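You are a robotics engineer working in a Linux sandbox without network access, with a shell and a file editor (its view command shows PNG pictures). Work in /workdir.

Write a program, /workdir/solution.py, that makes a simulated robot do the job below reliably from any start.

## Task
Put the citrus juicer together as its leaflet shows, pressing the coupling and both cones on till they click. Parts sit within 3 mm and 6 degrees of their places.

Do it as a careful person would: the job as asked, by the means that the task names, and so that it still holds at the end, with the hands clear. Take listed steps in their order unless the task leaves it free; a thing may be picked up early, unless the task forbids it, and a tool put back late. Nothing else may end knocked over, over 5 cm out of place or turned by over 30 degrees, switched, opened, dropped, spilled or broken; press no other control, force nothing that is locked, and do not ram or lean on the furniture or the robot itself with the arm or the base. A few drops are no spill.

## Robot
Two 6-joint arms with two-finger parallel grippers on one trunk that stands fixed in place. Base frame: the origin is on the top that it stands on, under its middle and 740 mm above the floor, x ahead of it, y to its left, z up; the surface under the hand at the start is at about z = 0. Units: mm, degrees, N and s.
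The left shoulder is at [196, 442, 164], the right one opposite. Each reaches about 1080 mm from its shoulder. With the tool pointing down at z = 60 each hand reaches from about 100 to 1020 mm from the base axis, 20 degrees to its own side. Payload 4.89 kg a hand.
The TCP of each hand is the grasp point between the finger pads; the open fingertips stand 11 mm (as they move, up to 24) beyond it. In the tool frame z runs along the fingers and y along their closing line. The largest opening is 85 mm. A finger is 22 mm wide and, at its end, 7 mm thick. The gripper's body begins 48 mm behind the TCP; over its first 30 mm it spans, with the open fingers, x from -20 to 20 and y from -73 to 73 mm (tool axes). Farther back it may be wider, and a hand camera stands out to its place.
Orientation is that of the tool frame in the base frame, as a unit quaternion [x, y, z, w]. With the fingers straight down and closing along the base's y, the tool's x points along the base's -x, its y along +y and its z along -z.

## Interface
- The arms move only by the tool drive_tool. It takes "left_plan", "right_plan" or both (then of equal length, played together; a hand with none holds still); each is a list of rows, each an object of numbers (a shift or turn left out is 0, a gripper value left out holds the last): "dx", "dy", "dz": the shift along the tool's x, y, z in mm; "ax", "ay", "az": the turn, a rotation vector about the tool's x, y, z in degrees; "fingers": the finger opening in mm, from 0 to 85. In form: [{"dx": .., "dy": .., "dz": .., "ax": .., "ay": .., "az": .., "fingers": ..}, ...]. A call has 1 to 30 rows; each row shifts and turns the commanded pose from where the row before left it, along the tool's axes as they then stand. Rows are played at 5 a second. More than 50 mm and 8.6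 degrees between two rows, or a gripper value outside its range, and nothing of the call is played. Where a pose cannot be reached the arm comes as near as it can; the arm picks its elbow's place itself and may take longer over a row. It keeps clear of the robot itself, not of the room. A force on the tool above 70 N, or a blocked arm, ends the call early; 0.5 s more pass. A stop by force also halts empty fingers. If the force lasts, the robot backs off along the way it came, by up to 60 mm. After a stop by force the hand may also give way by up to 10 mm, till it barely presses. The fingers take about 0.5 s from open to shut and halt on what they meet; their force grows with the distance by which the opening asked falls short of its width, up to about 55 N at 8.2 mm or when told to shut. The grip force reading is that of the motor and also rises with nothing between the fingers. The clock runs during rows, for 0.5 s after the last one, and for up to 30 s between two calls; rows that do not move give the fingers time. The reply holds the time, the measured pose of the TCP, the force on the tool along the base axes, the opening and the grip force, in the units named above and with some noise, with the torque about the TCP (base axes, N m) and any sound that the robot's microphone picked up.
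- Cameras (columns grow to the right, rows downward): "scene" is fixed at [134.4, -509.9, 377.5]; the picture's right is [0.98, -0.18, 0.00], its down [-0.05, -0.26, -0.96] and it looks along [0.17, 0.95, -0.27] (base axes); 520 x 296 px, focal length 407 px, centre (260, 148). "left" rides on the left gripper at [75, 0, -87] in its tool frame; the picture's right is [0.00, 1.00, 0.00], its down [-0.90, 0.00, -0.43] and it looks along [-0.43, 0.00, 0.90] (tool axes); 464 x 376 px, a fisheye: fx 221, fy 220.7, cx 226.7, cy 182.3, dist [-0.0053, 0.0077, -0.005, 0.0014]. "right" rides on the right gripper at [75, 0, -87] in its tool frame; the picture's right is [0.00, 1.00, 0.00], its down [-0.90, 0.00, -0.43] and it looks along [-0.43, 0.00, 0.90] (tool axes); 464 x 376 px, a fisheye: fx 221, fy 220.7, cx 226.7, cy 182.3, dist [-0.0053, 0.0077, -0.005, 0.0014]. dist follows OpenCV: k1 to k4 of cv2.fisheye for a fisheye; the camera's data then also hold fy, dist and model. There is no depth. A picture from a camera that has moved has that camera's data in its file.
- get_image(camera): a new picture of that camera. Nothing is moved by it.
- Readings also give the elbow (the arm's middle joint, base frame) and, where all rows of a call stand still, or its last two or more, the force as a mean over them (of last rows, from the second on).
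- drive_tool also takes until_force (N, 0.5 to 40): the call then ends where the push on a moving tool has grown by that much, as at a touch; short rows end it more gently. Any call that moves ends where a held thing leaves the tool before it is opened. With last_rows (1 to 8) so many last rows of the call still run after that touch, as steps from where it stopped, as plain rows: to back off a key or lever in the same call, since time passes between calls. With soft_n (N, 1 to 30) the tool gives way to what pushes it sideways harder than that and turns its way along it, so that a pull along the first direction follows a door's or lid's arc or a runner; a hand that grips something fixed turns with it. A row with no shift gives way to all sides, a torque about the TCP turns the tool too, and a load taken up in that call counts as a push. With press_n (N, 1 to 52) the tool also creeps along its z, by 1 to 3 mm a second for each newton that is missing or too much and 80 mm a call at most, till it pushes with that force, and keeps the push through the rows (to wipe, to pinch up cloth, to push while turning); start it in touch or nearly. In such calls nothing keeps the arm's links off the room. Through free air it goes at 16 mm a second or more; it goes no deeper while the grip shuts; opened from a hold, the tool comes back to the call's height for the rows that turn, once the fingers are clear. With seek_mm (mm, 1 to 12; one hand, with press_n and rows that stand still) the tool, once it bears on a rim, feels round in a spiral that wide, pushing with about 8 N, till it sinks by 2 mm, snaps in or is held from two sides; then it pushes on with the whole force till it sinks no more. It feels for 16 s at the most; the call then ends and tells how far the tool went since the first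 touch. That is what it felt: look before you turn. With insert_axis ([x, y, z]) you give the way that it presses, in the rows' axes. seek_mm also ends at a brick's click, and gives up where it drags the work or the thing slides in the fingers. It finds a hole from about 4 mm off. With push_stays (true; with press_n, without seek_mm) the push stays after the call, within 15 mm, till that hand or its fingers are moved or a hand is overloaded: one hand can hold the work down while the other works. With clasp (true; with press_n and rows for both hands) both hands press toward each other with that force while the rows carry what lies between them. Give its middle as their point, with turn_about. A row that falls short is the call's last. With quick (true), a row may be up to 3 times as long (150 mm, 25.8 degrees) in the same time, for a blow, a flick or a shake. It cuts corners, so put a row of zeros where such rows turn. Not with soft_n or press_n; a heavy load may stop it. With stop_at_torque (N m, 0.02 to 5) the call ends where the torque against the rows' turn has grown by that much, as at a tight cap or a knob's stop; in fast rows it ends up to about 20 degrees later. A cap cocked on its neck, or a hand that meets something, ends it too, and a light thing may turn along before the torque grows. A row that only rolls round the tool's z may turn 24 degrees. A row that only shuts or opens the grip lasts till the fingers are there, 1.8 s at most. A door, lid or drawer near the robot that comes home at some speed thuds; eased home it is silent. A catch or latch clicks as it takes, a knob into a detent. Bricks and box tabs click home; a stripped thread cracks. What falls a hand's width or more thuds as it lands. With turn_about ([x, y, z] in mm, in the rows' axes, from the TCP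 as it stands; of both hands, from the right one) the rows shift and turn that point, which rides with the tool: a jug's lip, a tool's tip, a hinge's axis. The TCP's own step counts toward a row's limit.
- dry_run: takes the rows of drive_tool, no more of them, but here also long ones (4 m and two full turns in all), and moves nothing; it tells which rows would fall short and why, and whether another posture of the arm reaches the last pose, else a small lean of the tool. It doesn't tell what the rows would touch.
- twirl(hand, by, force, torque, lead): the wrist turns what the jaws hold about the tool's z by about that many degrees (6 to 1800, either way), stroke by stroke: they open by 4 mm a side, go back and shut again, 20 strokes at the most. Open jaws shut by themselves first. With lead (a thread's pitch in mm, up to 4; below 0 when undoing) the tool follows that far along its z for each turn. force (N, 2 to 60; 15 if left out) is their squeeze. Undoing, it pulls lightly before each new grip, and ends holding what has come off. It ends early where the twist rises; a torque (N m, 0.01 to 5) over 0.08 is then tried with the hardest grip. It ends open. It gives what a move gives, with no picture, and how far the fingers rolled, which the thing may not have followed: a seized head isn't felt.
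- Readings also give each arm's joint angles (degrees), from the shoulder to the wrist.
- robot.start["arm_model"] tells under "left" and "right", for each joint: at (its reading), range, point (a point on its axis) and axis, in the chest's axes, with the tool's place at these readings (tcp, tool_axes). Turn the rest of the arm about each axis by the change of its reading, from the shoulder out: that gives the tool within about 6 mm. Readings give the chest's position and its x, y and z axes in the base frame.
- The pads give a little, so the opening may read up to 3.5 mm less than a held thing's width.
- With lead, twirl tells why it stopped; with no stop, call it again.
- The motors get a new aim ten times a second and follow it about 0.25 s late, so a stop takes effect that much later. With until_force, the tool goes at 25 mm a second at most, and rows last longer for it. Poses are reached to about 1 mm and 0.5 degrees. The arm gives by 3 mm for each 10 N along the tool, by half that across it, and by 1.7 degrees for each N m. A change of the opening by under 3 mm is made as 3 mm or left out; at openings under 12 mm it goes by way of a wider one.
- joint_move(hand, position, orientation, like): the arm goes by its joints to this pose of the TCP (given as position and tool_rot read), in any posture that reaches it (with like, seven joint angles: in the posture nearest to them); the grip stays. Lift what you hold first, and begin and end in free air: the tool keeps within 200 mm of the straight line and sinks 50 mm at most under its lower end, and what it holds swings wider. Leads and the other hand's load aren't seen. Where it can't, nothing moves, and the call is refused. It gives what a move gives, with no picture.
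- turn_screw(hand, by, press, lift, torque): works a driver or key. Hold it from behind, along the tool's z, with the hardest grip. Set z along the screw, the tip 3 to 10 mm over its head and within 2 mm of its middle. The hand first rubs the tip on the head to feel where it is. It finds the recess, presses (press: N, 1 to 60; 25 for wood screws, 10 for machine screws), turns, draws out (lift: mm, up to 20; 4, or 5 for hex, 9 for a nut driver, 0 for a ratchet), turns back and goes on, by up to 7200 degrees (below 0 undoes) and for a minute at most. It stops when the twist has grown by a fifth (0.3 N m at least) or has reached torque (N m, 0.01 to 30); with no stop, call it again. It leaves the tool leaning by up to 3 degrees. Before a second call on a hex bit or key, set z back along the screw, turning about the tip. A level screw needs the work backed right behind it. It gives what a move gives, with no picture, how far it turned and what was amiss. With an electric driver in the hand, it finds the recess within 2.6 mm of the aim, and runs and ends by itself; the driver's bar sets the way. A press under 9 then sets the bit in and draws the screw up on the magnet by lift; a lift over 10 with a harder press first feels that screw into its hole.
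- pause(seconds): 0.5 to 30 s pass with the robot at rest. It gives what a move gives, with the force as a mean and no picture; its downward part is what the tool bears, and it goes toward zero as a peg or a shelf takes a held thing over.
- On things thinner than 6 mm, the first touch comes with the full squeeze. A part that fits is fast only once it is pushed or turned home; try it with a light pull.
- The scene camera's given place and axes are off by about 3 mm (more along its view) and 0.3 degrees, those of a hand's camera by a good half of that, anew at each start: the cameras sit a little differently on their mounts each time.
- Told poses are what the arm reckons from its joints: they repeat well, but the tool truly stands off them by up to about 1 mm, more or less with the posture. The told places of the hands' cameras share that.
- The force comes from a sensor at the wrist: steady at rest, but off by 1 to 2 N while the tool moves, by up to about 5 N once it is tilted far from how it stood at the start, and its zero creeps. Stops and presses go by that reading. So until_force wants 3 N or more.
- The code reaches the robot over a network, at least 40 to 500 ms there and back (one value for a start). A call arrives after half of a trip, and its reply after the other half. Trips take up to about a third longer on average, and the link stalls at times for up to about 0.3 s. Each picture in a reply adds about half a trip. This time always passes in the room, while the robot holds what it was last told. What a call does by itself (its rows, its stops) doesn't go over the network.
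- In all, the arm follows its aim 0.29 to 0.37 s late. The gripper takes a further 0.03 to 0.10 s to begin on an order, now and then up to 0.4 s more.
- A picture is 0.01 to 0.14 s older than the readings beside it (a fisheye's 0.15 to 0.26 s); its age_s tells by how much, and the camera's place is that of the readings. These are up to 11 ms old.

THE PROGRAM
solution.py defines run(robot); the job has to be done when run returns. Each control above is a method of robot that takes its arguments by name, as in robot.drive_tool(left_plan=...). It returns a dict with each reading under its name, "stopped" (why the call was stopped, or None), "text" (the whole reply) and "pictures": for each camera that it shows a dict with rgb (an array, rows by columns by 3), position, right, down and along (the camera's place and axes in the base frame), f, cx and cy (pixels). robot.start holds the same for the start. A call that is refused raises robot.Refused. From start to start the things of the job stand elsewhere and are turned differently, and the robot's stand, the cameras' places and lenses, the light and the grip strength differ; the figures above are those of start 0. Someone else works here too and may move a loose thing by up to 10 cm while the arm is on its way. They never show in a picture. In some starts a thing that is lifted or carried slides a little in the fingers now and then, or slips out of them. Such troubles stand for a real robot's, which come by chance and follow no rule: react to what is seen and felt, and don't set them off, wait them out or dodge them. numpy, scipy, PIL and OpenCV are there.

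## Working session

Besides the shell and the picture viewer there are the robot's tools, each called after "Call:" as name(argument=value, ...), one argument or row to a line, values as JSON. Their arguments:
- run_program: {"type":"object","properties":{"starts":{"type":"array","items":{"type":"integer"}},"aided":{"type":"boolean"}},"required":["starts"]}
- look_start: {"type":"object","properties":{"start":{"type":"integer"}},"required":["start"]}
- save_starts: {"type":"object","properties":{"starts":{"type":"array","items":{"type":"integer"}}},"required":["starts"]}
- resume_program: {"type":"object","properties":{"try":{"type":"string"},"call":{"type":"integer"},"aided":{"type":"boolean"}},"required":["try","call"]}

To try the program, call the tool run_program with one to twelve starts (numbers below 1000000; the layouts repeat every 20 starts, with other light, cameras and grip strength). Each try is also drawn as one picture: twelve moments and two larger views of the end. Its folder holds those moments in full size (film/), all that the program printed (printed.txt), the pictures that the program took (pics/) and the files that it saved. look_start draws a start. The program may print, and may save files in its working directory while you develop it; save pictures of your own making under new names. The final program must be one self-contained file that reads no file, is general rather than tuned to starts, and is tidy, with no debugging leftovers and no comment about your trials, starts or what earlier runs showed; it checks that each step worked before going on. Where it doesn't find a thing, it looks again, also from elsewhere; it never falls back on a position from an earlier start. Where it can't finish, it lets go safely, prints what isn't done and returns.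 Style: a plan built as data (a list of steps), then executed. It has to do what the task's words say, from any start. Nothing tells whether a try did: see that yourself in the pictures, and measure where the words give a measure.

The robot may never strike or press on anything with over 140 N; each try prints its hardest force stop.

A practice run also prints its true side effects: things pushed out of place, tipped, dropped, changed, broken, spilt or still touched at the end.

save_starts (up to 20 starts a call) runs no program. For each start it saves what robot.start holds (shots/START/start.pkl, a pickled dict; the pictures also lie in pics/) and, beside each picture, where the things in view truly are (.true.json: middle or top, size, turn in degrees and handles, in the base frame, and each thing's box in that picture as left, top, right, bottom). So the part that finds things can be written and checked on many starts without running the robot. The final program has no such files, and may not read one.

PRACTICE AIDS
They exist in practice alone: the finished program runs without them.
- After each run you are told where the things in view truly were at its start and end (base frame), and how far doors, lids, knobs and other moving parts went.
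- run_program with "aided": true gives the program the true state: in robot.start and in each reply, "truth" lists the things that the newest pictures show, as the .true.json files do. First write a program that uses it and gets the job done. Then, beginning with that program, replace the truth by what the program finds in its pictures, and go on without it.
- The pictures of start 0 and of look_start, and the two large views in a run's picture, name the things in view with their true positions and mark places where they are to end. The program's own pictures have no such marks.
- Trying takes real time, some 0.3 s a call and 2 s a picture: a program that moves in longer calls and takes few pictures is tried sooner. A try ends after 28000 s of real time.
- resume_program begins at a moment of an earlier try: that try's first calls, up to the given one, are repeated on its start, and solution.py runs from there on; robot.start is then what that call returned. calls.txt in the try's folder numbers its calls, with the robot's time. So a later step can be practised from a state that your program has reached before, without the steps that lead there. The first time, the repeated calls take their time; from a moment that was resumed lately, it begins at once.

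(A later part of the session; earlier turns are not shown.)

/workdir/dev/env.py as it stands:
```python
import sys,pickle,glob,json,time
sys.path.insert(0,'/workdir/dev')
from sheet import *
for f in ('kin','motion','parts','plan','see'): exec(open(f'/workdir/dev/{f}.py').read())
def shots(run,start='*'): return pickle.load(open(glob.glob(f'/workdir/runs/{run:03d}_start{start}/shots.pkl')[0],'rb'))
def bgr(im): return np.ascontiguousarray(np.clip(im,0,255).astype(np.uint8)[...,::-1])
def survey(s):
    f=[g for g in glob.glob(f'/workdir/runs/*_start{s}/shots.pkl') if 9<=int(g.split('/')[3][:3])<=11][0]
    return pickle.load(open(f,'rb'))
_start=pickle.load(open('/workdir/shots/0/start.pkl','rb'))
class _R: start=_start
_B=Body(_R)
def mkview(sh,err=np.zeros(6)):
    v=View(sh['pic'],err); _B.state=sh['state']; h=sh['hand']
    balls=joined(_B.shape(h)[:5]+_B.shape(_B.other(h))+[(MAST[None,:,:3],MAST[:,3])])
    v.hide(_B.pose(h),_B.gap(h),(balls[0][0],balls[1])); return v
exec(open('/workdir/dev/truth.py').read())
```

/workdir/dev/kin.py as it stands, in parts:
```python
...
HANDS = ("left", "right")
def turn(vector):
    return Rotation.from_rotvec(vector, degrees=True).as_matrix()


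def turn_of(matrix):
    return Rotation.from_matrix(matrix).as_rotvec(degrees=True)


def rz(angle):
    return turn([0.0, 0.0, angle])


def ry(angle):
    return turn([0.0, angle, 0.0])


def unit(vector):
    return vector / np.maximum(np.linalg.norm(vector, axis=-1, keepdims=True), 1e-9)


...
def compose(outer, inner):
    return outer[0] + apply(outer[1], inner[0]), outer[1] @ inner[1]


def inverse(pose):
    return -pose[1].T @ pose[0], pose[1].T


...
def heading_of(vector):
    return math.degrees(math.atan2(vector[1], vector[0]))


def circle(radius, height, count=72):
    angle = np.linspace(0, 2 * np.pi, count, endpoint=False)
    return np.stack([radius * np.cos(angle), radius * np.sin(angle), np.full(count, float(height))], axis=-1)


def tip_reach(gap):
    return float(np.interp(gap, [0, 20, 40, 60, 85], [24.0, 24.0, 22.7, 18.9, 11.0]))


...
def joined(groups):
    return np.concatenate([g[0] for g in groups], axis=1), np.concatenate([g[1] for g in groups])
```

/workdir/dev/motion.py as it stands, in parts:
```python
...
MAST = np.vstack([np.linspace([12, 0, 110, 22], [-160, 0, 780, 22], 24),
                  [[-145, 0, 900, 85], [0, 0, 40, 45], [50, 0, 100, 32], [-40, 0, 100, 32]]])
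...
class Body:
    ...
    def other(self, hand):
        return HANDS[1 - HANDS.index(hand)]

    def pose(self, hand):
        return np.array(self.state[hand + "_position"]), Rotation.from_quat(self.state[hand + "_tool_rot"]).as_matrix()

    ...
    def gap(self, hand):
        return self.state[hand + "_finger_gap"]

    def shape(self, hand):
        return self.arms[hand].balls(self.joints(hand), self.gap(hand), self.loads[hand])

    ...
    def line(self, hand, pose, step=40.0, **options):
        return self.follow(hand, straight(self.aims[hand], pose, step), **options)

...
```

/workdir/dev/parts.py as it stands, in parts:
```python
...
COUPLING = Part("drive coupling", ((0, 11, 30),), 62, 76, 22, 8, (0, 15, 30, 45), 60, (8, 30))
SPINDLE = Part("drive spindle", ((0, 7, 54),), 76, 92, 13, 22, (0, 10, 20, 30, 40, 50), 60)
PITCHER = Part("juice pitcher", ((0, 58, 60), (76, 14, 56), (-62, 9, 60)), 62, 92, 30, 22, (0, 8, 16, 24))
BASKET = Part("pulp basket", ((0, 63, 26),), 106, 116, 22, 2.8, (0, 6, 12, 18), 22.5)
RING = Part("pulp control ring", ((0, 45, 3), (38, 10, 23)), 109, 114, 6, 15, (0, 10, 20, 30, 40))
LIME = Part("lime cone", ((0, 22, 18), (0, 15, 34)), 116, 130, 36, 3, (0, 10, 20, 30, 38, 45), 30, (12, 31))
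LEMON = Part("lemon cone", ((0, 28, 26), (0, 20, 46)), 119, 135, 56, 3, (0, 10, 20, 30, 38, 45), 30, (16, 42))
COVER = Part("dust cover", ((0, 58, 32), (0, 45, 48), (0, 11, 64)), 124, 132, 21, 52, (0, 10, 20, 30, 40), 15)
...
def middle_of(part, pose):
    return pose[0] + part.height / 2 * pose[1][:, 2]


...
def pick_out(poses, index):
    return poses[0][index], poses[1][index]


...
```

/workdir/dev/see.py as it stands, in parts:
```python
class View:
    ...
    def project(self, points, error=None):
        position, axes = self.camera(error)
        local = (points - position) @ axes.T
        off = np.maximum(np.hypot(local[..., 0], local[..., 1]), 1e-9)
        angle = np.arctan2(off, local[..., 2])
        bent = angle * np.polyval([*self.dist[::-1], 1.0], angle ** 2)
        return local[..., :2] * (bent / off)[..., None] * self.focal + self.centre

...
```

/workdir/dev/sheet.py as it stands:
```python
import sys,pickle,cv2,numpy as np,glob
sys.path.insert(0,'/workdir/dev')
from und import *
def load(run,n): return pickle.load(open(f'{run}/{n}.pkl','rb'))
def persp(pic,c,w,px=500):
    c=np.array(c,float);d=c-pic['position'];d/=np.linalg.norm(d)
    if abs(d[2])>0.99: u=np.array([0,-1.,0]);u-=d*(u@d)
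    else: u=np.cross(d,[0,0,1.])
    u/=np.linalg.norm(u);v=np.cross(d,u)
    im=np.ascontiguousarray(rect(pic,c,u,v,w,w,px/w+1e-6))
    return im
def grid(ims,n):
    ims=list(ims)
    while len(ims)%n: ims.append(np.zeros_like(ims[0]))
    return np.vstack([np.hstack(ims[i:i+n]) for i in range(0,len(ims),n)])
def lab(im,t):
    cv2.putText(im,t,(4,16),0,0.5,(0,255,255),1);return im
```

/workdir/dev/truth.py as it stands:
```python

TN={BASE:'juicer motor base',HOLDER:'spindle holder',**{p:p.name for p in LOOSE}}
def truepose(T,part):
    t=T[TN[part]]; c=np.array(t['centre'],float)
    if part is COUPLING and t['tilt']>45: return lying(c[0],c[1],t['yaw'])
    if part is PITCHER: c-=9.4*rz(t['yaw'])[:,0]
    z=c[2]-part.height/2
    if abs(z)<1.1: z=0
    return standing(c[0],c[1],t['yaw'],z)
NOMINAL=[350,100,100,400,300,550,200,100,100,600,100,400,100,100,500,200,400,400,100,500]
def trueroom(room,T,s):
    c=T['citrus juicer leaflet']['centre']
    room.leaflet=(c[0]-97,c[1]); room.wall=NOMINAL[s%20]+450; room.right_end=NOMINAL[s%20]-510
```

View /workdir/v/a.png

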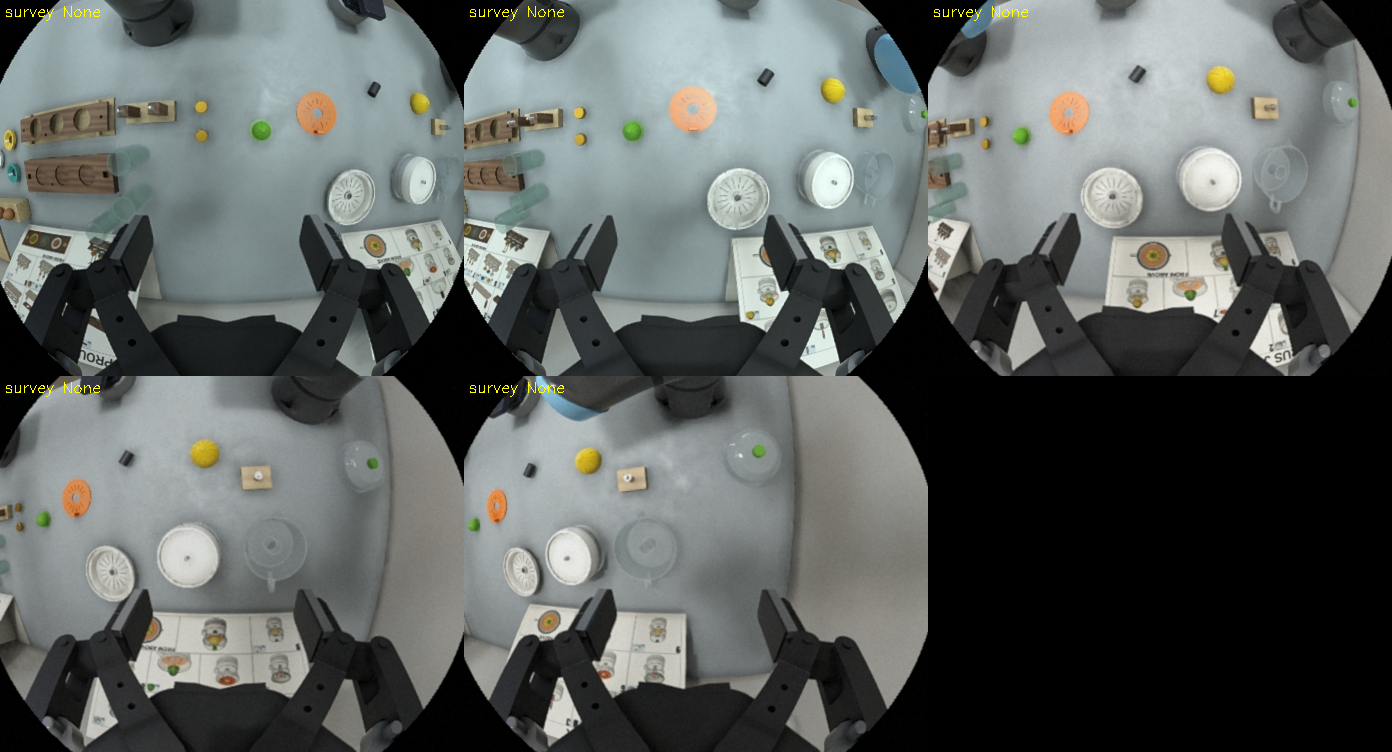

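```bash
cd /workdir && cat >> dev/env.py <<'E'
def allshots(*runs):
    for run in runs:
        for f in sorted(glob.glob(f'/workdir/runs/{run:03d}_start*/shots.pkl')):
            yield int(f.split('/')[3][9:]),pickle.load(open(f,'rb'))
def stretch(im,lo=1,hi=60):
    a,b=np.percentile(im,[lo,hi]); return np.clip((im-a)/(b-a+1e-6)*255,0,255).astype(np.uint8)
E
cat > /tmp/a.py <<'E'
exec(open('/workdir/dev/env.py').read())
ims=[]
for s,S in allshots(20,21):
    n=0
    for sh in S:
        if sh['tag']=='locate' and sh['part']=='drive coupling' and not 'drive coupling' in sh['fitted'] and n<2:
            p=truepose(sh['truth'],COUPLING); m=middle_of(COUPLING,p); e=sh['pic']['position']-m
            ang=np.degrees(np.arccos(unit(e)@p[1][:,2]))
            im=persp(sh['pic'],m,42,150); g=np.clip(im.astype(float)/np.percentile(im[45:105,45:105],90)*200,0,255).astype(np.uint8)
            ims.append(lab(g,f"{s} {ang:.0f} {np.linalg.norm(e):.0f}")); n+=1
cv2.imwrite('/workdir/v/a.png',grid(ims,9))
E
python /tmp/a.py
```

```text
(no output)
```

View /workdir/v/a.png

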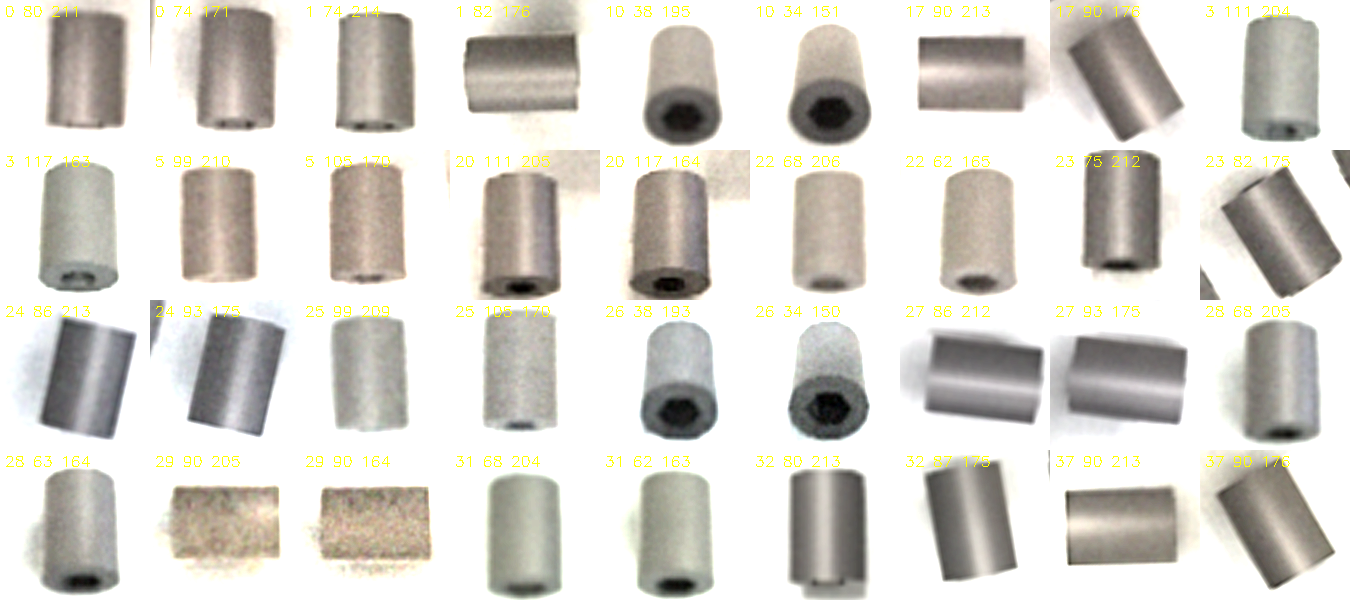

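```bash
cd /workdir && cat > /tmp/a.py <<'E'
exec(open('/workdir/dev/env.py').read())
ims=[]
for s,S in list(allshots(21))[:3]:
  for h in HANDS:
    sh=[x for x in S if x['tag']=='survey' and x['hand']==h][0]
    v=mkview(sh); pose=_B.pose(h); K=7
    print(s,h,np.round(pose[1].T@(v.told[0]-pose[0]),2),np.round(v.told[1]@pose[1],3)[2],_B.gap(h),v.focal,v.centre)
    for side in (-1,1):
        c=v.project(pose[0]+pose[1]@[4,side*46,-2]).round().astype(int)
        im=bgr(cv2.resize(v.rgb[c[1]-30:c[1]+30,c[0]-30:c[0]+30].astype(np.float32)*1.5,None,fx=K,fy=K,interpolation=cv2.INTER_CUBIC))
        P=lambda p:tuple(((v.project(pose[0]+pose[1]@np.array(p,float)*1)-c+30+0.5)*K-0.5).round().astype(int))
        for a,b in [((11,42.5,11),(11,49.5,11)),((11,42.5,11),(-11,42.5,11)),((11,49.5,11),(11,49.5,-20)),((11,42.5,11),(11,42.5,-20)),((-11,42.5,11),(-11,42.5,-20))]:
            cv2.line(im,P(np.array(a)*[1,side,1]),P(np.array(b)*[1,side,1]),(0,0,255),1)
        ims.append(im)
cv2.imwrite('/workdir/v/a.png',grid(ims,4))
E
python /tmp/a.py
```

```text
20 left [ 75.18   1.15 -87.22] [-0.429 -0.003  0.903] 85.3 [221.  220.7] [226.7 182.3]
20 right [ 75.12   0.55 -87.04] [-0.429 -0.003  0.903] 85.3 [221.  220.7] [226.7 182.3]
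22 left [ 75.01   0.36 -86.98] [-0.428 -0.002  0.904] 85.3 [221.  220.7] [226.7 182.3]
22 right [ 75.66   0.09 -87.15] [-0.429 -0.002  0.903] 85.3 [221.  220.7] [226.7 182.3]
23 left [ 75.47   0.81 -86.77] [-0.43  -0.002  0.903] 85.2 [221.  220.7] [226.7 182.3]
23 right [ 75.3    0.35 -86.9 ] [-0.431 -0.001  0.902] 85.2 [221.  220.7] [226.7 182.3]
```

View /workdir/v/a.png

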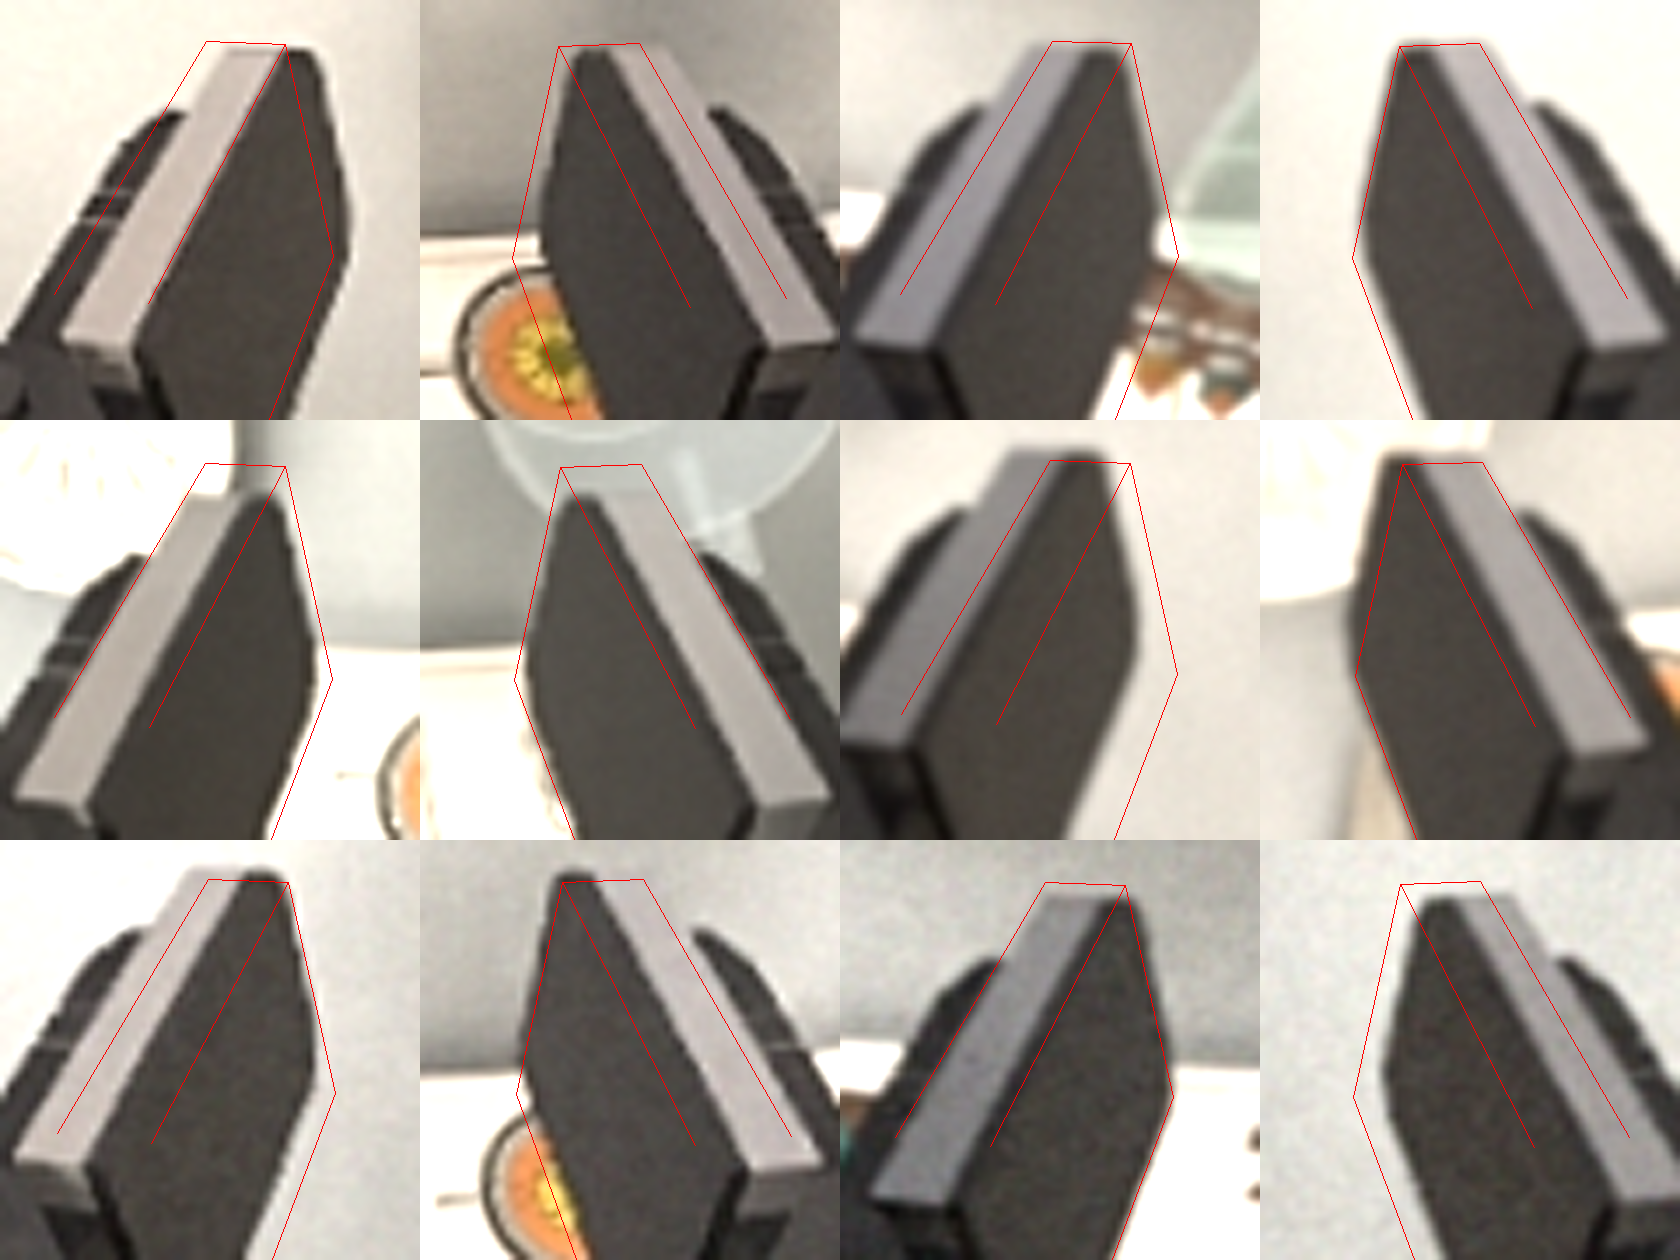

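```bash
cd /workdir && cp dev/see.py dev/see_old.py && cat > dev/see.py <<'E'


def camera_pose(picture):
    return np.array(picture["position"], float), np.array([picture[key] for key in ("right", "down", "along")], float).T


def outline(eye, points, spacing=2.5):
    """Evenly spaced points along the edge of a convex body as it is seen from the eye."""
    ahead = unit(points.mean(axis=0) - eye)
    rays = points - eye
    flat = rays @ np.linalg.svd([ahead])[2][1:].T / np.maximum(rays @ ahead, 1)[:, None]
    hull = cv2.convexHull((flat * 1000).astype(np.float32), returnPoints=False)[:, 0]
    hull = np.append(hull, hull[0])
    length = np.append(0, np.cumsum(np.linalg.norm(np.diff(flat[hull], axis=0), axis=1))) * np.linalg.norm(points.mean(axis=0) - eye)
    at = np.linspace(0, length[-1], int(np.clip(length[-1] / spacing, 16, 90)), endpoint=False)
    return np.stack([np.interp(at, length, points[hull, axis]) for axis in range(3)], axis=-1)


def placed(pose, points):
    return pose[0][..., None, :] + points @ np.swapaxes(pose[1], -1, -2)


def finger_bodies(gap):
    tip, half = tip_reach(gap), gap / 2
    sizes = ((12, half - 0.5, half + 8, tip - 40, tip + 1), (14, half + 5, half + 15, tip - 50, tip - 14),
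             (19, half, half + 32, tip - 70, tip - 41), (22, 0, 78, -82, -48))
    return [box((-wide, wide), side * np.linspace(inner, outer, 4), (back, front))
            for side in (-1, 1) for wide, inner, outer, back, front in sizes]


class View:
    """A hand camera's picture, the pose that it was taken from, and where in it nothing is in the way."""

    def __init__(self, picture, tool, mount):
        self.rgb = cv2.GaussianBlur(picture["rgb"].astype(np.float32), (0, 0), 0.9)
        self.tool, self.camera = tool, compose(tool, mount)
        self.focal, self.centre = np.array([picture["f"], picture["fy"]]), np.array([picture["cx"], picture["cy"]])
        self.bend = [*picture["dist"][::-1], 1.0]
        rows, columns = np.indices(self.rgb.shape[:2])
        self.shown = (np.hypot(columns - self.centre[0], rows - self.centre[1]) < 1.04 * self.focal[0]).astype(np.uint8)
        self.shown[[0, 1, -2, -1]] = self.shown[:, [0, 1, -2, -1]] = 0
        self.fields = {}

    def project(self, points):
        local = (points - self.camera[0]) @ self.camera[1]
        off = np.maximum(np.hypot(local[..., 0], local[..., 1]), 1e-9)
        angle = np.arctan2(off, local[..., 2])
        bent = angle * np.polyval(self.bend, np.minimum(angle, 1.3) ** 2)
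        return local[..., :2] * (bent / off)[..., None] * self.focal + self.centre

    def sample(self, image, pixels):
        flat = np.asarray(pixels, np.float32).reshape(-1, pixels.shape[-2], 2)
        return cv2.remap(image, flat, None, cv2.INTER_LINEAR).reshape(pixels.shape[:-1] + image.shape[2:])

    def sees(self, points):
        return self.sample(self.shown, self.project(points)) > 0

    def hide(self, points):
        cv2.fillPoly(self.shown, [self.project(outline(self.camera[0], points)).round().astype(np.int32)], 0)

    def hide_balls(self, centres, radii):
        for centre, radius in zip(centres, radii):
            ray = centre - self.camera[0]
            if np.linalg.norm(ray) > radius + 20 and unit(ray) @ self.camera[1][:, 2] > 0:
                self.hide(centre + circle(1.1 * radius, 0, 12)[:, :2] @ np.linalg.svd([ray])[2][1:])

    def slopes(self, tint):
        """The picture's gradient toward a tint, scaled so that all clear edges are about equally strong."""
        if tint not in self.fields:
            level = np.sqrt(self.rgb + 4) @ np.float32(tint)
            field = np.dstack([cv2.Scharr(level, -1, 1, 0), cv2.Scharr(level, -1, 0, 1)])
            size = np.linalg.norm(field, axis=-1)
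            grain = np.percentile(size[self.shown > 0], 35)
            self.fields[tint] = field / (cv2.dilate(size, np.ones((5, 5))) + 3 * grain)[..., None]
        return self.fields[tint]

    def matches(self, looks, pose, moves):
        """How well the outlines lie on edges of the picture after each small move, and how many of their points show."""
        total, count = np.zeros(len(moves[0])), 0
        for body, tint in looks:
            points = outline((self.camera[0] - pose[0]) @ pose[1], body)
            pixels = self.project(placed(pose, points))
            normals = unit(np.roll(pixels, -1, axis=0) - np.roll(pixels, 1, axis=0))[:, ::-1] * [1, -1]
            normals *= -np.sign(((pixels - pixels.mean(axis=0)) * normals).sum())
            seen = self.sample(self.shown, pixels) > 0
            if seen.any():
                moved = self.project(placed(compose(pose, moves), points[seen]))
                along = (self.sample(self.slopes(tint or LIGHT), moved) * normals[seen]).sum(axis=-1)
                total += (along if tint else 1.3 * np.abs(along) - 0.3).sum(axis=-1)
                count += seen.sum()
        return total, count


STILL = np.zeros((1, 3)), np.eye(3)[None]


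def match(views, looks, pose, moves=STILL):
    totals, counts = zip(*(view.matches(looks, pose, moves) for view in views))
    return sum(totals) / (sum(counts) + 5)


def fit(views, looks, pose, spans, pivot=np.zeros(3)):
    """Shifts and turns a pose within the spans (rows of a shift and a turn in its own axes) till its outlines match."""
    spans = np.array(spans, float)
    nearest = min(np.linalg.norm(view.camera[0] - pose[0]) / view.focal[0] for view in views)
    size = max(np.linalg.norm(body - pivot, axis=1).max() for body, _ in looks)
    reach = np.linalg.norm(spans[:, :3], axis=1) + size * np.radians(np.linalg.norm(spans[:, 3:], axis=1))
    counts = np.ceil(reach / (1.5 * nearest)).astype(int)
    for _ in range(4):
        steps = box(*(np.linspace(-1, 1, 2 * count + 1) for count in counts)) @ spans
        turns = turn(steps[:, 3:])
        moves = steps[:, :3] + pivot - turns @ pivot, turns
        scores = match(views, looks, pose, moves)
        pose = compose(pose, pick_out(moves, scores.argmax()))
        spans, counts = 1.1 * spans / counts[:, None], np.full(len(spans), 2)
    return pose, scores.max()
E
python - <<'E'
s=open('/workdir/dev/kin.py').read()
s=s.replace('''def tip_reach(gap):''','''def box(*sides):
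    return np.stack(np.meshgrid(*sides, indexing="ij"), axis=-1).reshape(-1, len(sides)).astype(float)


def lathe(*profile):
    return np.vstack([circle(radius, height, 48) for radius, height in profile])


def tip_reach(gap):''')
open('/workdir/dev/kin.py','w').write(s)
s=open('/workdir/dev/parts.py').read()
s='''

LIGHT, DARK = (0.33, 0.33, 0.33), (-0.33, -0.33, -0.33)
ORANGE, YELLOW, GREEN = (0.7, 0.0, -0.7), (0.5, 0.3, -0.8), (-0.2, 0.8, -0.6)
'''+s
open('/workdir/dev/parts.py','w').write(s)
s=open('/workdir/dev/env.py').read()
a=s.index('def mkview');b=s.index("exec(open('/workdir/dev/truth")
s=s[:a]+'''MOUNT=compose(inverse(_B.pose('left')),camera_pose(_start['pictures']['left']))
def mkview(sh,err=np.zeros(3),fingers=True):
    h=sh['hand']; _B.state=sh['state']
    v=View(sh['pic'],compose(camera_pose(sh['pic']),inverse(MOUNT)),(MOUNT[0]+err,MOUNT[1]))
    if fingers:
        for b in finger_bodies(_B.gap(h)): v.hide(placed(v.tool,b))
        balls=joined(_B.shape(h)[:5]+_B.shape(_B.other(h))+[(MAST[None,:,:3],MAST[:,3])])
        v.hide_balls(balls[0][0],balls[1])
    return v
def draw(v,looks,pose,c=None,w=100,px=300,gain=1.0):
    c=pose[0] if c is None else c
    d=unit(c-v.camera[0]); u=unit(v.camera[1][:,0]-d*(v.camera[1][:,0]@d)); t=np.cross(d,u); D=np.linalg.norm(c-v.camera[0])
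    g=(np.indices((px,px))[::-1]+.5)*w/px-w/2
    pix=v.project(c+g[0][...,None]*u+g[1][...,None]*t)
    im=bgr(v.sample(v.rgb,pix)*gain); im[v.sample(v.shown,pix)==0,0]=200
    for body,tint in looks:
        P=placed(pose,outline((v.camera[0]-pose[0])@pose[1],body))-v.camera[0]
        for p in np.stack([P@u,P@t],-1)/(P@d)[:,None]*D*px/w+px/2-.5: cv2.circle(im,tuple(np.round(p*16).astype(int)),10,(255,0,255),-1,cv2.LINE_AA,4)
    return im
'''+s[b:]
open('/workdir/dev/env.py','w').write(s)
E
cat > /tmp/a.py <<'E'
exec(open('/workdir/dev/env.py').read())
print(np.round(MOUNT[0],2),np.round(MOUNT[1],4))
for s in (0,5,11,17):
    st=pickle.load(open(f'/workdir/shots/{s}/start.pkl','rb')); _B.state=st
    for h in HANDS:
        m=compose(inverse(_B.pose(h)),camera_pose(st['pictures'][h])); print(s,h,np.round(m[0]-MOUNT[0],2),np.round(turn_of(m[1]@MOUNT[1].T),2),st['pictures'][h]['f'],st['pictures'][h]['cx'])
def pads(th=2.5,back=-26.5,half=42.6):
    return [(box((-11,11),side*np.array([half,half+th]),(back,11)),DARK) for side in (-1,1)]+[(box((11,),side*np.array([half+th,half+7]),(back,11)),None) for side in (-1,1)]
E=[];ims=[]
t0=time.time()
for s,S in allshots(9,10,11,21):
  for h in HANDS:
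    V=[mkview(x,fingers=False) for x in S if x['tag']=='survey' and x['hand']==h]
    r=[]
    for v in V[:2]:
        p,sc=fit([v],pads(),v.tool,np.c_[np.diag([6,6,7]),np.zeros((3,3))]); r.append([*compose(inverse(v.tool),p)[0],sc])
    if len(ims)<12: ims.append(draw(v,pads(),p,placed(v.tool,np.array([[4,46,-6.]]))[0],45,300,1.5))
    E.append(r)
E=np.array([e for e in E if len(e)==2]); print(time.time()-t0,len(E)); print('mean',E.mean((0,1)).round(2),'std',E.std((0,1)).round(2),'min score',E[...,3].min(),'repeat',(E[:,0]-E[:,1]).std(0).round(2),np.abs(E[:,0]-E[:,1]).max(0).round(2))
cv2.imwrite('/workdir/v/a.png',grid(ims,6))
E
python /tmp/a.py
```

```text
[ 74.3   -0.53 -86.8 ] [[-2.300e-03 -9.032e-01 -4.292e-01]
 [ 1.000e+00 -2.200e-03 -5.000e-04]
 [-4.000e-04 -4.292e-01  9.032e-01]]
0 left [0. 0. 0.] [-0. -0.  0.] 221.0 226.7
0 right [ 0.4   0.43 -0.2 ] [-0.01 -0.05 -0.05] 221.0 226.7
5 left [1.2 1.4 0.1] [ 0.03 -0.12 -0.15] 221.0 226.7
5 right [ 1.3   0.93 -0.5 ] [-0.01 -0.11 -0.18] 221.0 226.7
11 left [ 0.2   0.28 -0.3 ] [ 0.04 -0.11 -0.1 ] 221.0 226.7
11 right [ 0.5   0.53 -0.2 ] [ 0.1  -0.1  -0.12] 221.0 226.7
17 left [1.1  1.53 0.  ] [ 0.07 -0.21 -0.07] 221.0 226.7
17 right [ 1.1   1.03 -0.1 ] [ 0.04 -0.2  -0.05] 221.0 226.7
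12.723850011825562 64
mean [-1.39 -1.1   1.53  0.52] std [1.39 0.99 1.75 0.02] min score 0.4735417996689197 repeat [0.07 0.07 0.11 0.01] [0.13 0.13 0.33 0.04]
```

View /workdir/v/a.png

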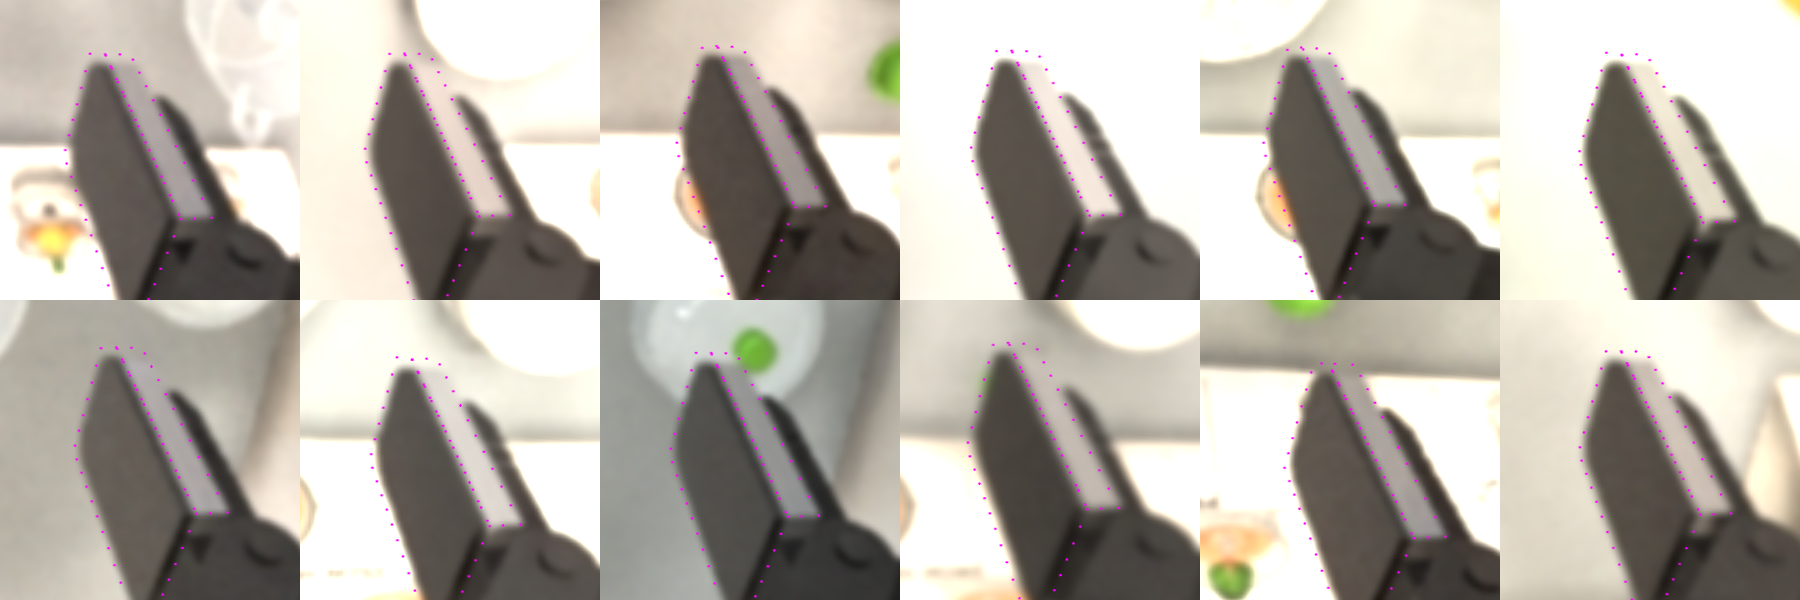

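```bash
cd /workdir && cat > /tmp/a.py <<'E'
exec(open('/workdir/dev/env.py').read())
np.set_printoptions(suppress=True,linewidth=150)
for s,S in list(allshots(21)):
  if s not in (24,26,28): continue
  for h in HANDS:
    for tags in (('closed','in '),('survey',),('locate',),('lifted',)):
        M=[]
        for x in S:
            if x['hand']==h and x['tag'].startswith(tags):
                _B.state=x['state']; m=compose(inverse(_B.pose(h)),camera_pose(x['pic'])); M.append([*m[0],*turn_of(m[1]@ry(-25.4)@rz(90)@rz(180)@rz(180)@np.eye(3).T@np.eye(3) if 0 else m[1]@MOUNT[1].T)])
        M=np.array(M); print(s,h,tags[0].ljust(7),len(M),M.mean(0).round(2),M.std(0).round(2))
print(S[3]['pic'].keys(),S[3]['pic']['position'],S[3]['pic']['right'],S[3]['state']['left_tool_rot'],S[3]['pic'].get('age_s'))
E
python /tmp/a.py
```

```text
24 left closed  10 [ 75.07  -0.23 -86.79   0.03  -0.06  -0.2 ] [0.47 0.62 0.21 0.07 0.04 0.04]
24 left survey  4 [ 74.88  -1.17 -86.87  -0.04   0.02  -0.22] [0.22 0.46 0.12 0.11 0.03 0.06]
24 left locate  20 [ 74.97  -0.37 -86.99   0.08  -0.01  -0.21] [0.59 0.66 0.34 0.09 0.1  0.05]
24 left lifted  5 [ 75.12  -0.7  -86.64   0.04  -0.05  -0.19] [0.47 0.26 0.27 0.03 0.04 0.01]
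24 right closed  6 [ 75.17  -0.06 -87.18   0.02  -0.06  -0.19] [0.18 0.46 0.15 0.03 0.02 0.04]
24 right survey  2 [ 74.69  -0.76 -87.13   0.07   0.03  -0.15] [0.02 0.37 0.09 0.17 0.03 0.  ]
24 right locate  12 [ 75.03  -0.11 -87.4    0.    -0.06  -0.21] [0.41 0.44 0.36 0.06 0.08 0.07]
24 right lifted  3 [ 74.89  -0.36 -87.03   0.02  -0.04  -0.21] [0.1  0.07 0.21 0.01 0.03 0.03]
26 left closed  8 [ 75.02   0.04 -86.85   0.03  -0.08  -0.18] [0.32 0.53 0.19 0.06 0.09 0.05]
26 left survey  3 [ 74.55   0.3  -87.07  -0.07  -0.19  -0.23] [0.03 0.35 0.09 0.08 0.04 0.03]
26 left locate  16 [ 74.99   0.11 -86.91   0.03  -0.05  -0.17] [0.48 0.55 0.27 0.08 0.08 0.05]
26 left lifted  4 [ 74.92   0.71 -86.98  -0.03  -0.12  -0.17] [0.4  0.19 0.27 0.02 0.06 0.06]
26 right closed  10 [ 74.91   0.06 -87.17   0.04  -0.07  -0.2 ] [0.24 0.28 0.1  0.09 0.08 0.04]
26 right survey  2 [ 74.89   0.38 -87.16   0.02  -0.13  -0.22] [0.06 0.43 0.04 0.1  0.01 0.02]
26 right locate  21 [ 75.01  -0.02 -87.11  -0.03  -0.09  -0.22] [0.25 0.25 0.16 0.1  0.06 0.04]
26 right lifted  5 [ 74.76   0.08 -87.27   0.    -0.1   -0.22] [0.15 0.22 0.39 0.09 0.11 0.03]
28 left closed  6 [ 75.09  -0.1  -86.72   0.05  -0.07  -0.01] [0.88 0.38 0.1  0.07 0.04 0.03]
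28 left survey  2 [ 74.41  -0.6  -86.98   0.01  -0.08   0.02] [0.07 0.35 0.11 0.11 0.02 0.07]
28 left locate  14 [ 75.    -0.17 -86.75   0.02  -0.02  -0.  ] [0.79 0.42 0.22 0.09 0.05 0.05]
28 left lifted  3 [ 74.74  -0.31 -86.64   0.05  -0.05   0.01] [0.83 0.31 0.06 0.08 0.03 0.05]
28 right closed  12 [ 74.88  -0.02 -87.06   0.    -0.06  -0.01] [0.27 0.28 0.12 0.11 0.06 0.04]
28 right survey  2 [ 74.56  -0.26 -87.28   0.05  -0.05  -0.03] [0.07 0.39 0.13 0.09 0.02 0.05]
28 right locate  24 [ 74.89   0.03 -87.04   0.03  -0.08  -0.03] [0.3  0.32 0.26 0.08 0.07 0.06]
28 right lifted  7 [ 74.77  -0.06 -87.17   0.    -0.04  -0.01] [0.08 0.29 0.24 0.1  0.06 0.06]
dict_keys(['position', 'right', 'down', 'along', 'f', 'cx', 'cy', 'fy', 'dist', 'model', 'age_s', 'rgb']) [313.7 249.  430.9] [0.0005 1.     0.0002] [0.0, 0.995, 0.0, -0.105] 0.258
```

```bash
cd /workdir && cat > /tmp/a.py <<'E'
exec(open('/workdir/dev/env.py').read())
np.set_printoptions(suppress=True,linewidth=150)
for s,S in list(allshots(21)):
  if s not in (24,28): continue
  for h in HANDS:
    for x in S:
        if x['hand']==h and x['tag'].startswith(('closed','in ','at pick')) and s==28 and h=='left' or x['hand']==h and x['tag'].startswith(('closed','in ')) and s==24 and h=='left':
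            _B.state=x['state']; p,R=_B.pose(h); d=camera_pose(x['pic'])[0]-p-R@[75,0,-87]
            print(s,h,x['tag'].ljust(8),p.round(),'az %4.0f lean %2.0f'%(heading_of(R[:,0]),np.degrees(np.arccos(-R[2,2]))),'base',d.round(2),'tool',(R.T@d).round(2))
E
python /tmp/a.py
```

```text
24 left closed   [231. 479.  27.] az  167 lean 31 base [-0.14 -0.72 -0.42] tool [-0.24 -0.73  0.35]
24 left in 3.5   [408. 288.  92.] az   87 lean 60 base [-0.12 -0.58 -0.3 ] tool [-0.03 -0.09  0.66]
24 left closed   [438. 518.  46.] az -144 lean  0 base [-0.35 -0.89 -0.46] tool [ 0.82 -0.51  0.46]
24 left in 0.1   [407. 272. 107.] az  -48 lean  0 base [-0.39 -0.96 -0.26] tool [0.45 0.93 0.26]
24 left closed   [211.  50.  40.] az -162 lean  0 base [-0.24 -0.79 -0.15] tool [ 0.48 -0.68  0.15]
24 left in -0.2  [408. 310. 148.] az  176 lean  0 base [-0.36 -0.38 -0.05] tool [ 0.34 -0.4   0.05]
24 left closed   [256. 182.  26.] az  176 lean  0 base [-0.14 -0.89  0.  ] tool [ 0.08 -0.89 -0.  ]
24 left in 1.6   [408. 270. 143.] az   72 lean  0 base [-0.37 -0.74 -0.2 ] tool [-0.83 -0.12  0.2 ]
24 left closed   [179. 610.  76.] az  140 lean  0 base [-0.03 -0.86  0.08] tool [-0.53 -0.68 -0.08]
24 left in 1.4   [408. 271. 201.] az  -48 lean  0 base [-0.55 -0.77 -0.08] tool [0.21 0.92 0.07]
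28 left at pick  [424. 314.  45.] az  136 lean  0 base [ 0.81 -0.35 -0.5 ] tool [-0.82  0.31  0.5 ]
28 left closed   [424. 314.  45.] az  136 lean  0 base [ 0.81 -0.35 -0.4 ] tool [-0.82  0.31  0.4 ]
28 left in 0.3   [377.   9. 107.] az  -51 lean  0 base [ 0.92 -0.6  -0.33] tool [ 1.05 -0.34  0.33]
28 left at pick  [ 284. -235.   27.] az  -50 lean  0 base [ 0.76 -0.71  0.11] tool [ 1.03 -0.12 -0.11]
28 left closed   [ 284. -234.   28.] az  -50 lean  0 base [ 0.78 -0.77 -0.25] tool [ 1.09 -0.11  0.25]
28 left in 1.3   [376.  10. 134.] az  -13 lean  0 base [ 0.62 -0.62 -0.38] tool [0.74 0.47 0.39]
28 left at pick  [ 439. -178.   26.] az -177 lean  0 base [ 0.73 -0.53 -0.05] tool [-0.7  -0.57  0.05]
28 left closed   [ 439. -178.   27.] az -177 lean  0 base [ 0.74 -0.57 -0.15] tool [-0.71 -0.62  0.15]
28 left in 1.3   [377.   8. 143.] az  159 lean  2 base [ 0.66 -0.56 -0.15] tool [-0.82 -0.29  0.15]
```

```bash
cd /workdir && python - <<'E'
s=open('/workdir/dev/see.py').read()
s=s.replace('''def camera_pose(picture):
    return np.array(picture["position"], float), np.array([picture[key] for key in ("right", "down", "along")], float).T


''','')
s=s.replace('''        self.tool, self.camera = tool, compose(tool, mount)
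''','''        self.tool = tool
        self.camera = tool[0] + tool[1] @ mount, np.array([picture[key] for key in ("right", "down", "along")]).T
''')
open('/workdir/dev/see.py','w').write(s)
s=open('/workdir/dev/env.py').read()
s=s.replace("MOUNT=compose(inverse(_B.pose('left')),camera_pose(_start['pictures']['left']))","MOUNT=np.array([75.,0,-87])\nnp.set_printoptions(suppress=True,linewidth=170)")
s=s.replace("View(sh['pic'],compose(camera_pose(sh['pic']),inverse(MOUNT)),(MOUNT[0]+err,MOUNT[1]))","View(sh['pic'],_B.pose(h),MOUNT+err)")
open('/workdir/dev/env.py','w').write(s)
E
cat > /tmp/a.py <<'E'
exec(open('/workdir/dev/env.py').read())
from scipy.optimize import minimize
def pads(x):
    tip,back,th,outer,lo,half=x
    return [(box((lo,11),side*np.array([half,half+th]),(back,tip)),DARK) for side in (-1,1)]+[(box((11,),side*np.array([half+th,half+outer]),(back,tip)),None) for side in (-1,1)]
V=[mkview([x for x in S if x['tag']=='survey' and x['hand']==h][0],fingers=False) for s,S in allshots(9,10,11,21) for h in HANDS]
x=np.array([10,-26,2.5,7,-11,42.6])
SP=np.c_[np.diag([6,6,7]),np.zeros((3,3))]
for it in range(5):
    P=[fit([v],pads(x),v.tool,SP) for v in V]
    E=np.array([[*compose(inverse(v.tool),p)[0],sc] for v,(p,sc) in zip(V,P)])
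    print(x.round(2),'mean',E.mean(0).round(2),'std',E.std(0).round(2),E[:,3].min().round(2))
    m=E[:,:3].mean(0)*[1,0,1]
    Q=[compose(p,(-m*0.8,np.eye(3))) for p,_ in P]
    f=lambda x:-np.mean([match([v],pads(x),p)[0] for v,p in list(zip(V,Q))[::3]])
    x=minimize(f,x+[m[2]*.8,m[2]*.8,0,0,0,0],method='Nelder-Mead',options=dict(maxfev=150,initial_simplex=x+np.vstack([np.zeros(6),np.eye(6)*.6]))).x
cv2.imwrite('/workdir/v/a.png',grid([draw(v,pads(x),q,placed(v.tool,np.array([[4,46,-6.]]))[0],45,300,1.5) for v,q in list(zip(V,Q))[:6]],6))
E
python /tmp/a.py
```

```text
[ 10.  -26.    2.5   7.  -11.   42.6] mean [-0.77 -0.62  0.95  0.57] std [1.37 0.96 1.78 0.02] 0.51
[  9.02 -25.92   2.14   7.38  -9.41  42.25] mean [-0.19 -0.61  0.19  0.68] std [1.35 0.95 1.75 0.02] 0.6
[  9.09 -25.95   2.18   7.38  -9.19  42.12] mean [-0.05 -0.6   0.07  0.68] std [1.35 0.94 1.75 0.02] 0.6
[  8.63 -25.89   2.38   7.64  -8.59  41.88] mean [-0.01 -0.6   0.06  0.68] std [1.36 0.94 1.74 0.02] 0.61
[  8.57 -25.9    2.55   7.85  -8.12  41.69] mean [ 0.01 -0.6   0.01  0.69] std [1.35 0.95 1.74 0.02] 0.61
```

View /workdir/v/a.png

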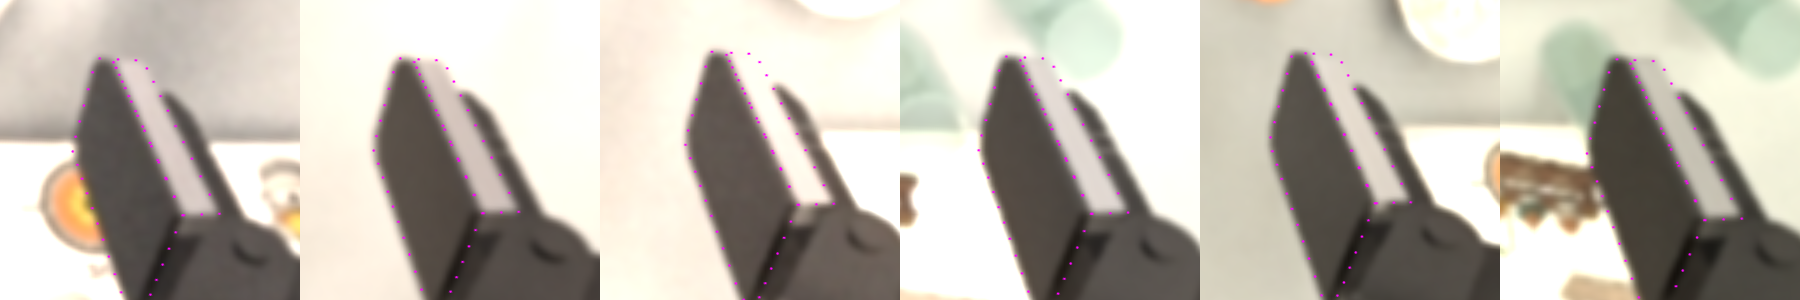

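```bash
cd /workdir && cat >> dev/env.py <<'E'
PADS=[(box((-9.3,11),side*np.array([42.2,44.4]),(-25.9,9)),DARK) for side in (-1,1)]+[(box((11,),side*np.array([44.4,49.6]),(-25.9,9)),None) for side in (-1,1)]
PARTS={p.name:p for p in TN}
def calib(S):
    out={}
    for h in HANDS:
        V=[mkview(x,fingers=False) for x in S if x['tag']=='survey' and x['hand']==h][:1]
        p,sc=fit(V,PADS,V[0].tool,np.c_[np.diag([6,6,7]),np.zeros((3,3))]); out[h]=-compose(inverse(V[0].tool),p)[0]
    return out
def dataset(*runs):
    for run in runs:
        try: C=pickle.load(open(f'/tmp/calib{run}.pkl','rb'))
        except Exception: C={}
        for s,S in allshots(run):
            if s not in C: C[s]=calib(S); pickle.dump(C,open(f'/tmp/calib{run}.pkl','wb'))
            for x in S: x['err']=C[s][x['hand']]; x['start']=s; x['run']=run
            yield s,S
def V(x): return mkview(x,x['err'])
def slides(pose,r): return np.c_[r*pose[1][:2],np.zeros((2,3))]
E
cat > /tmp/a.py <<'E'
exec(open('/workdir/dev/env.py').read())
D=[x for s,S in dataset(20,21) for x in S if x['tag']=='locate']
ims=[]
for p in (SPINDLE,PITCHER,BASKET,RING,LIME,LEMON,COVER):
    X=[x for x in D if x['part']==p.name and p.name not in x['fitted']]
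    for x in X[1::max(1,len(X)//6)][:6]:
        pose=truepose(x['truth'],p); ims.append(draw(V(x),[],pose,middle_of(p,pose),max(2.3*p.radius,90 if p is SPINDLE else 0),250))
cv2.imwrite('/workdir/v/a.png',grid(ims,6))
E
python /tmp/a.py
```

```text
(no output)
```

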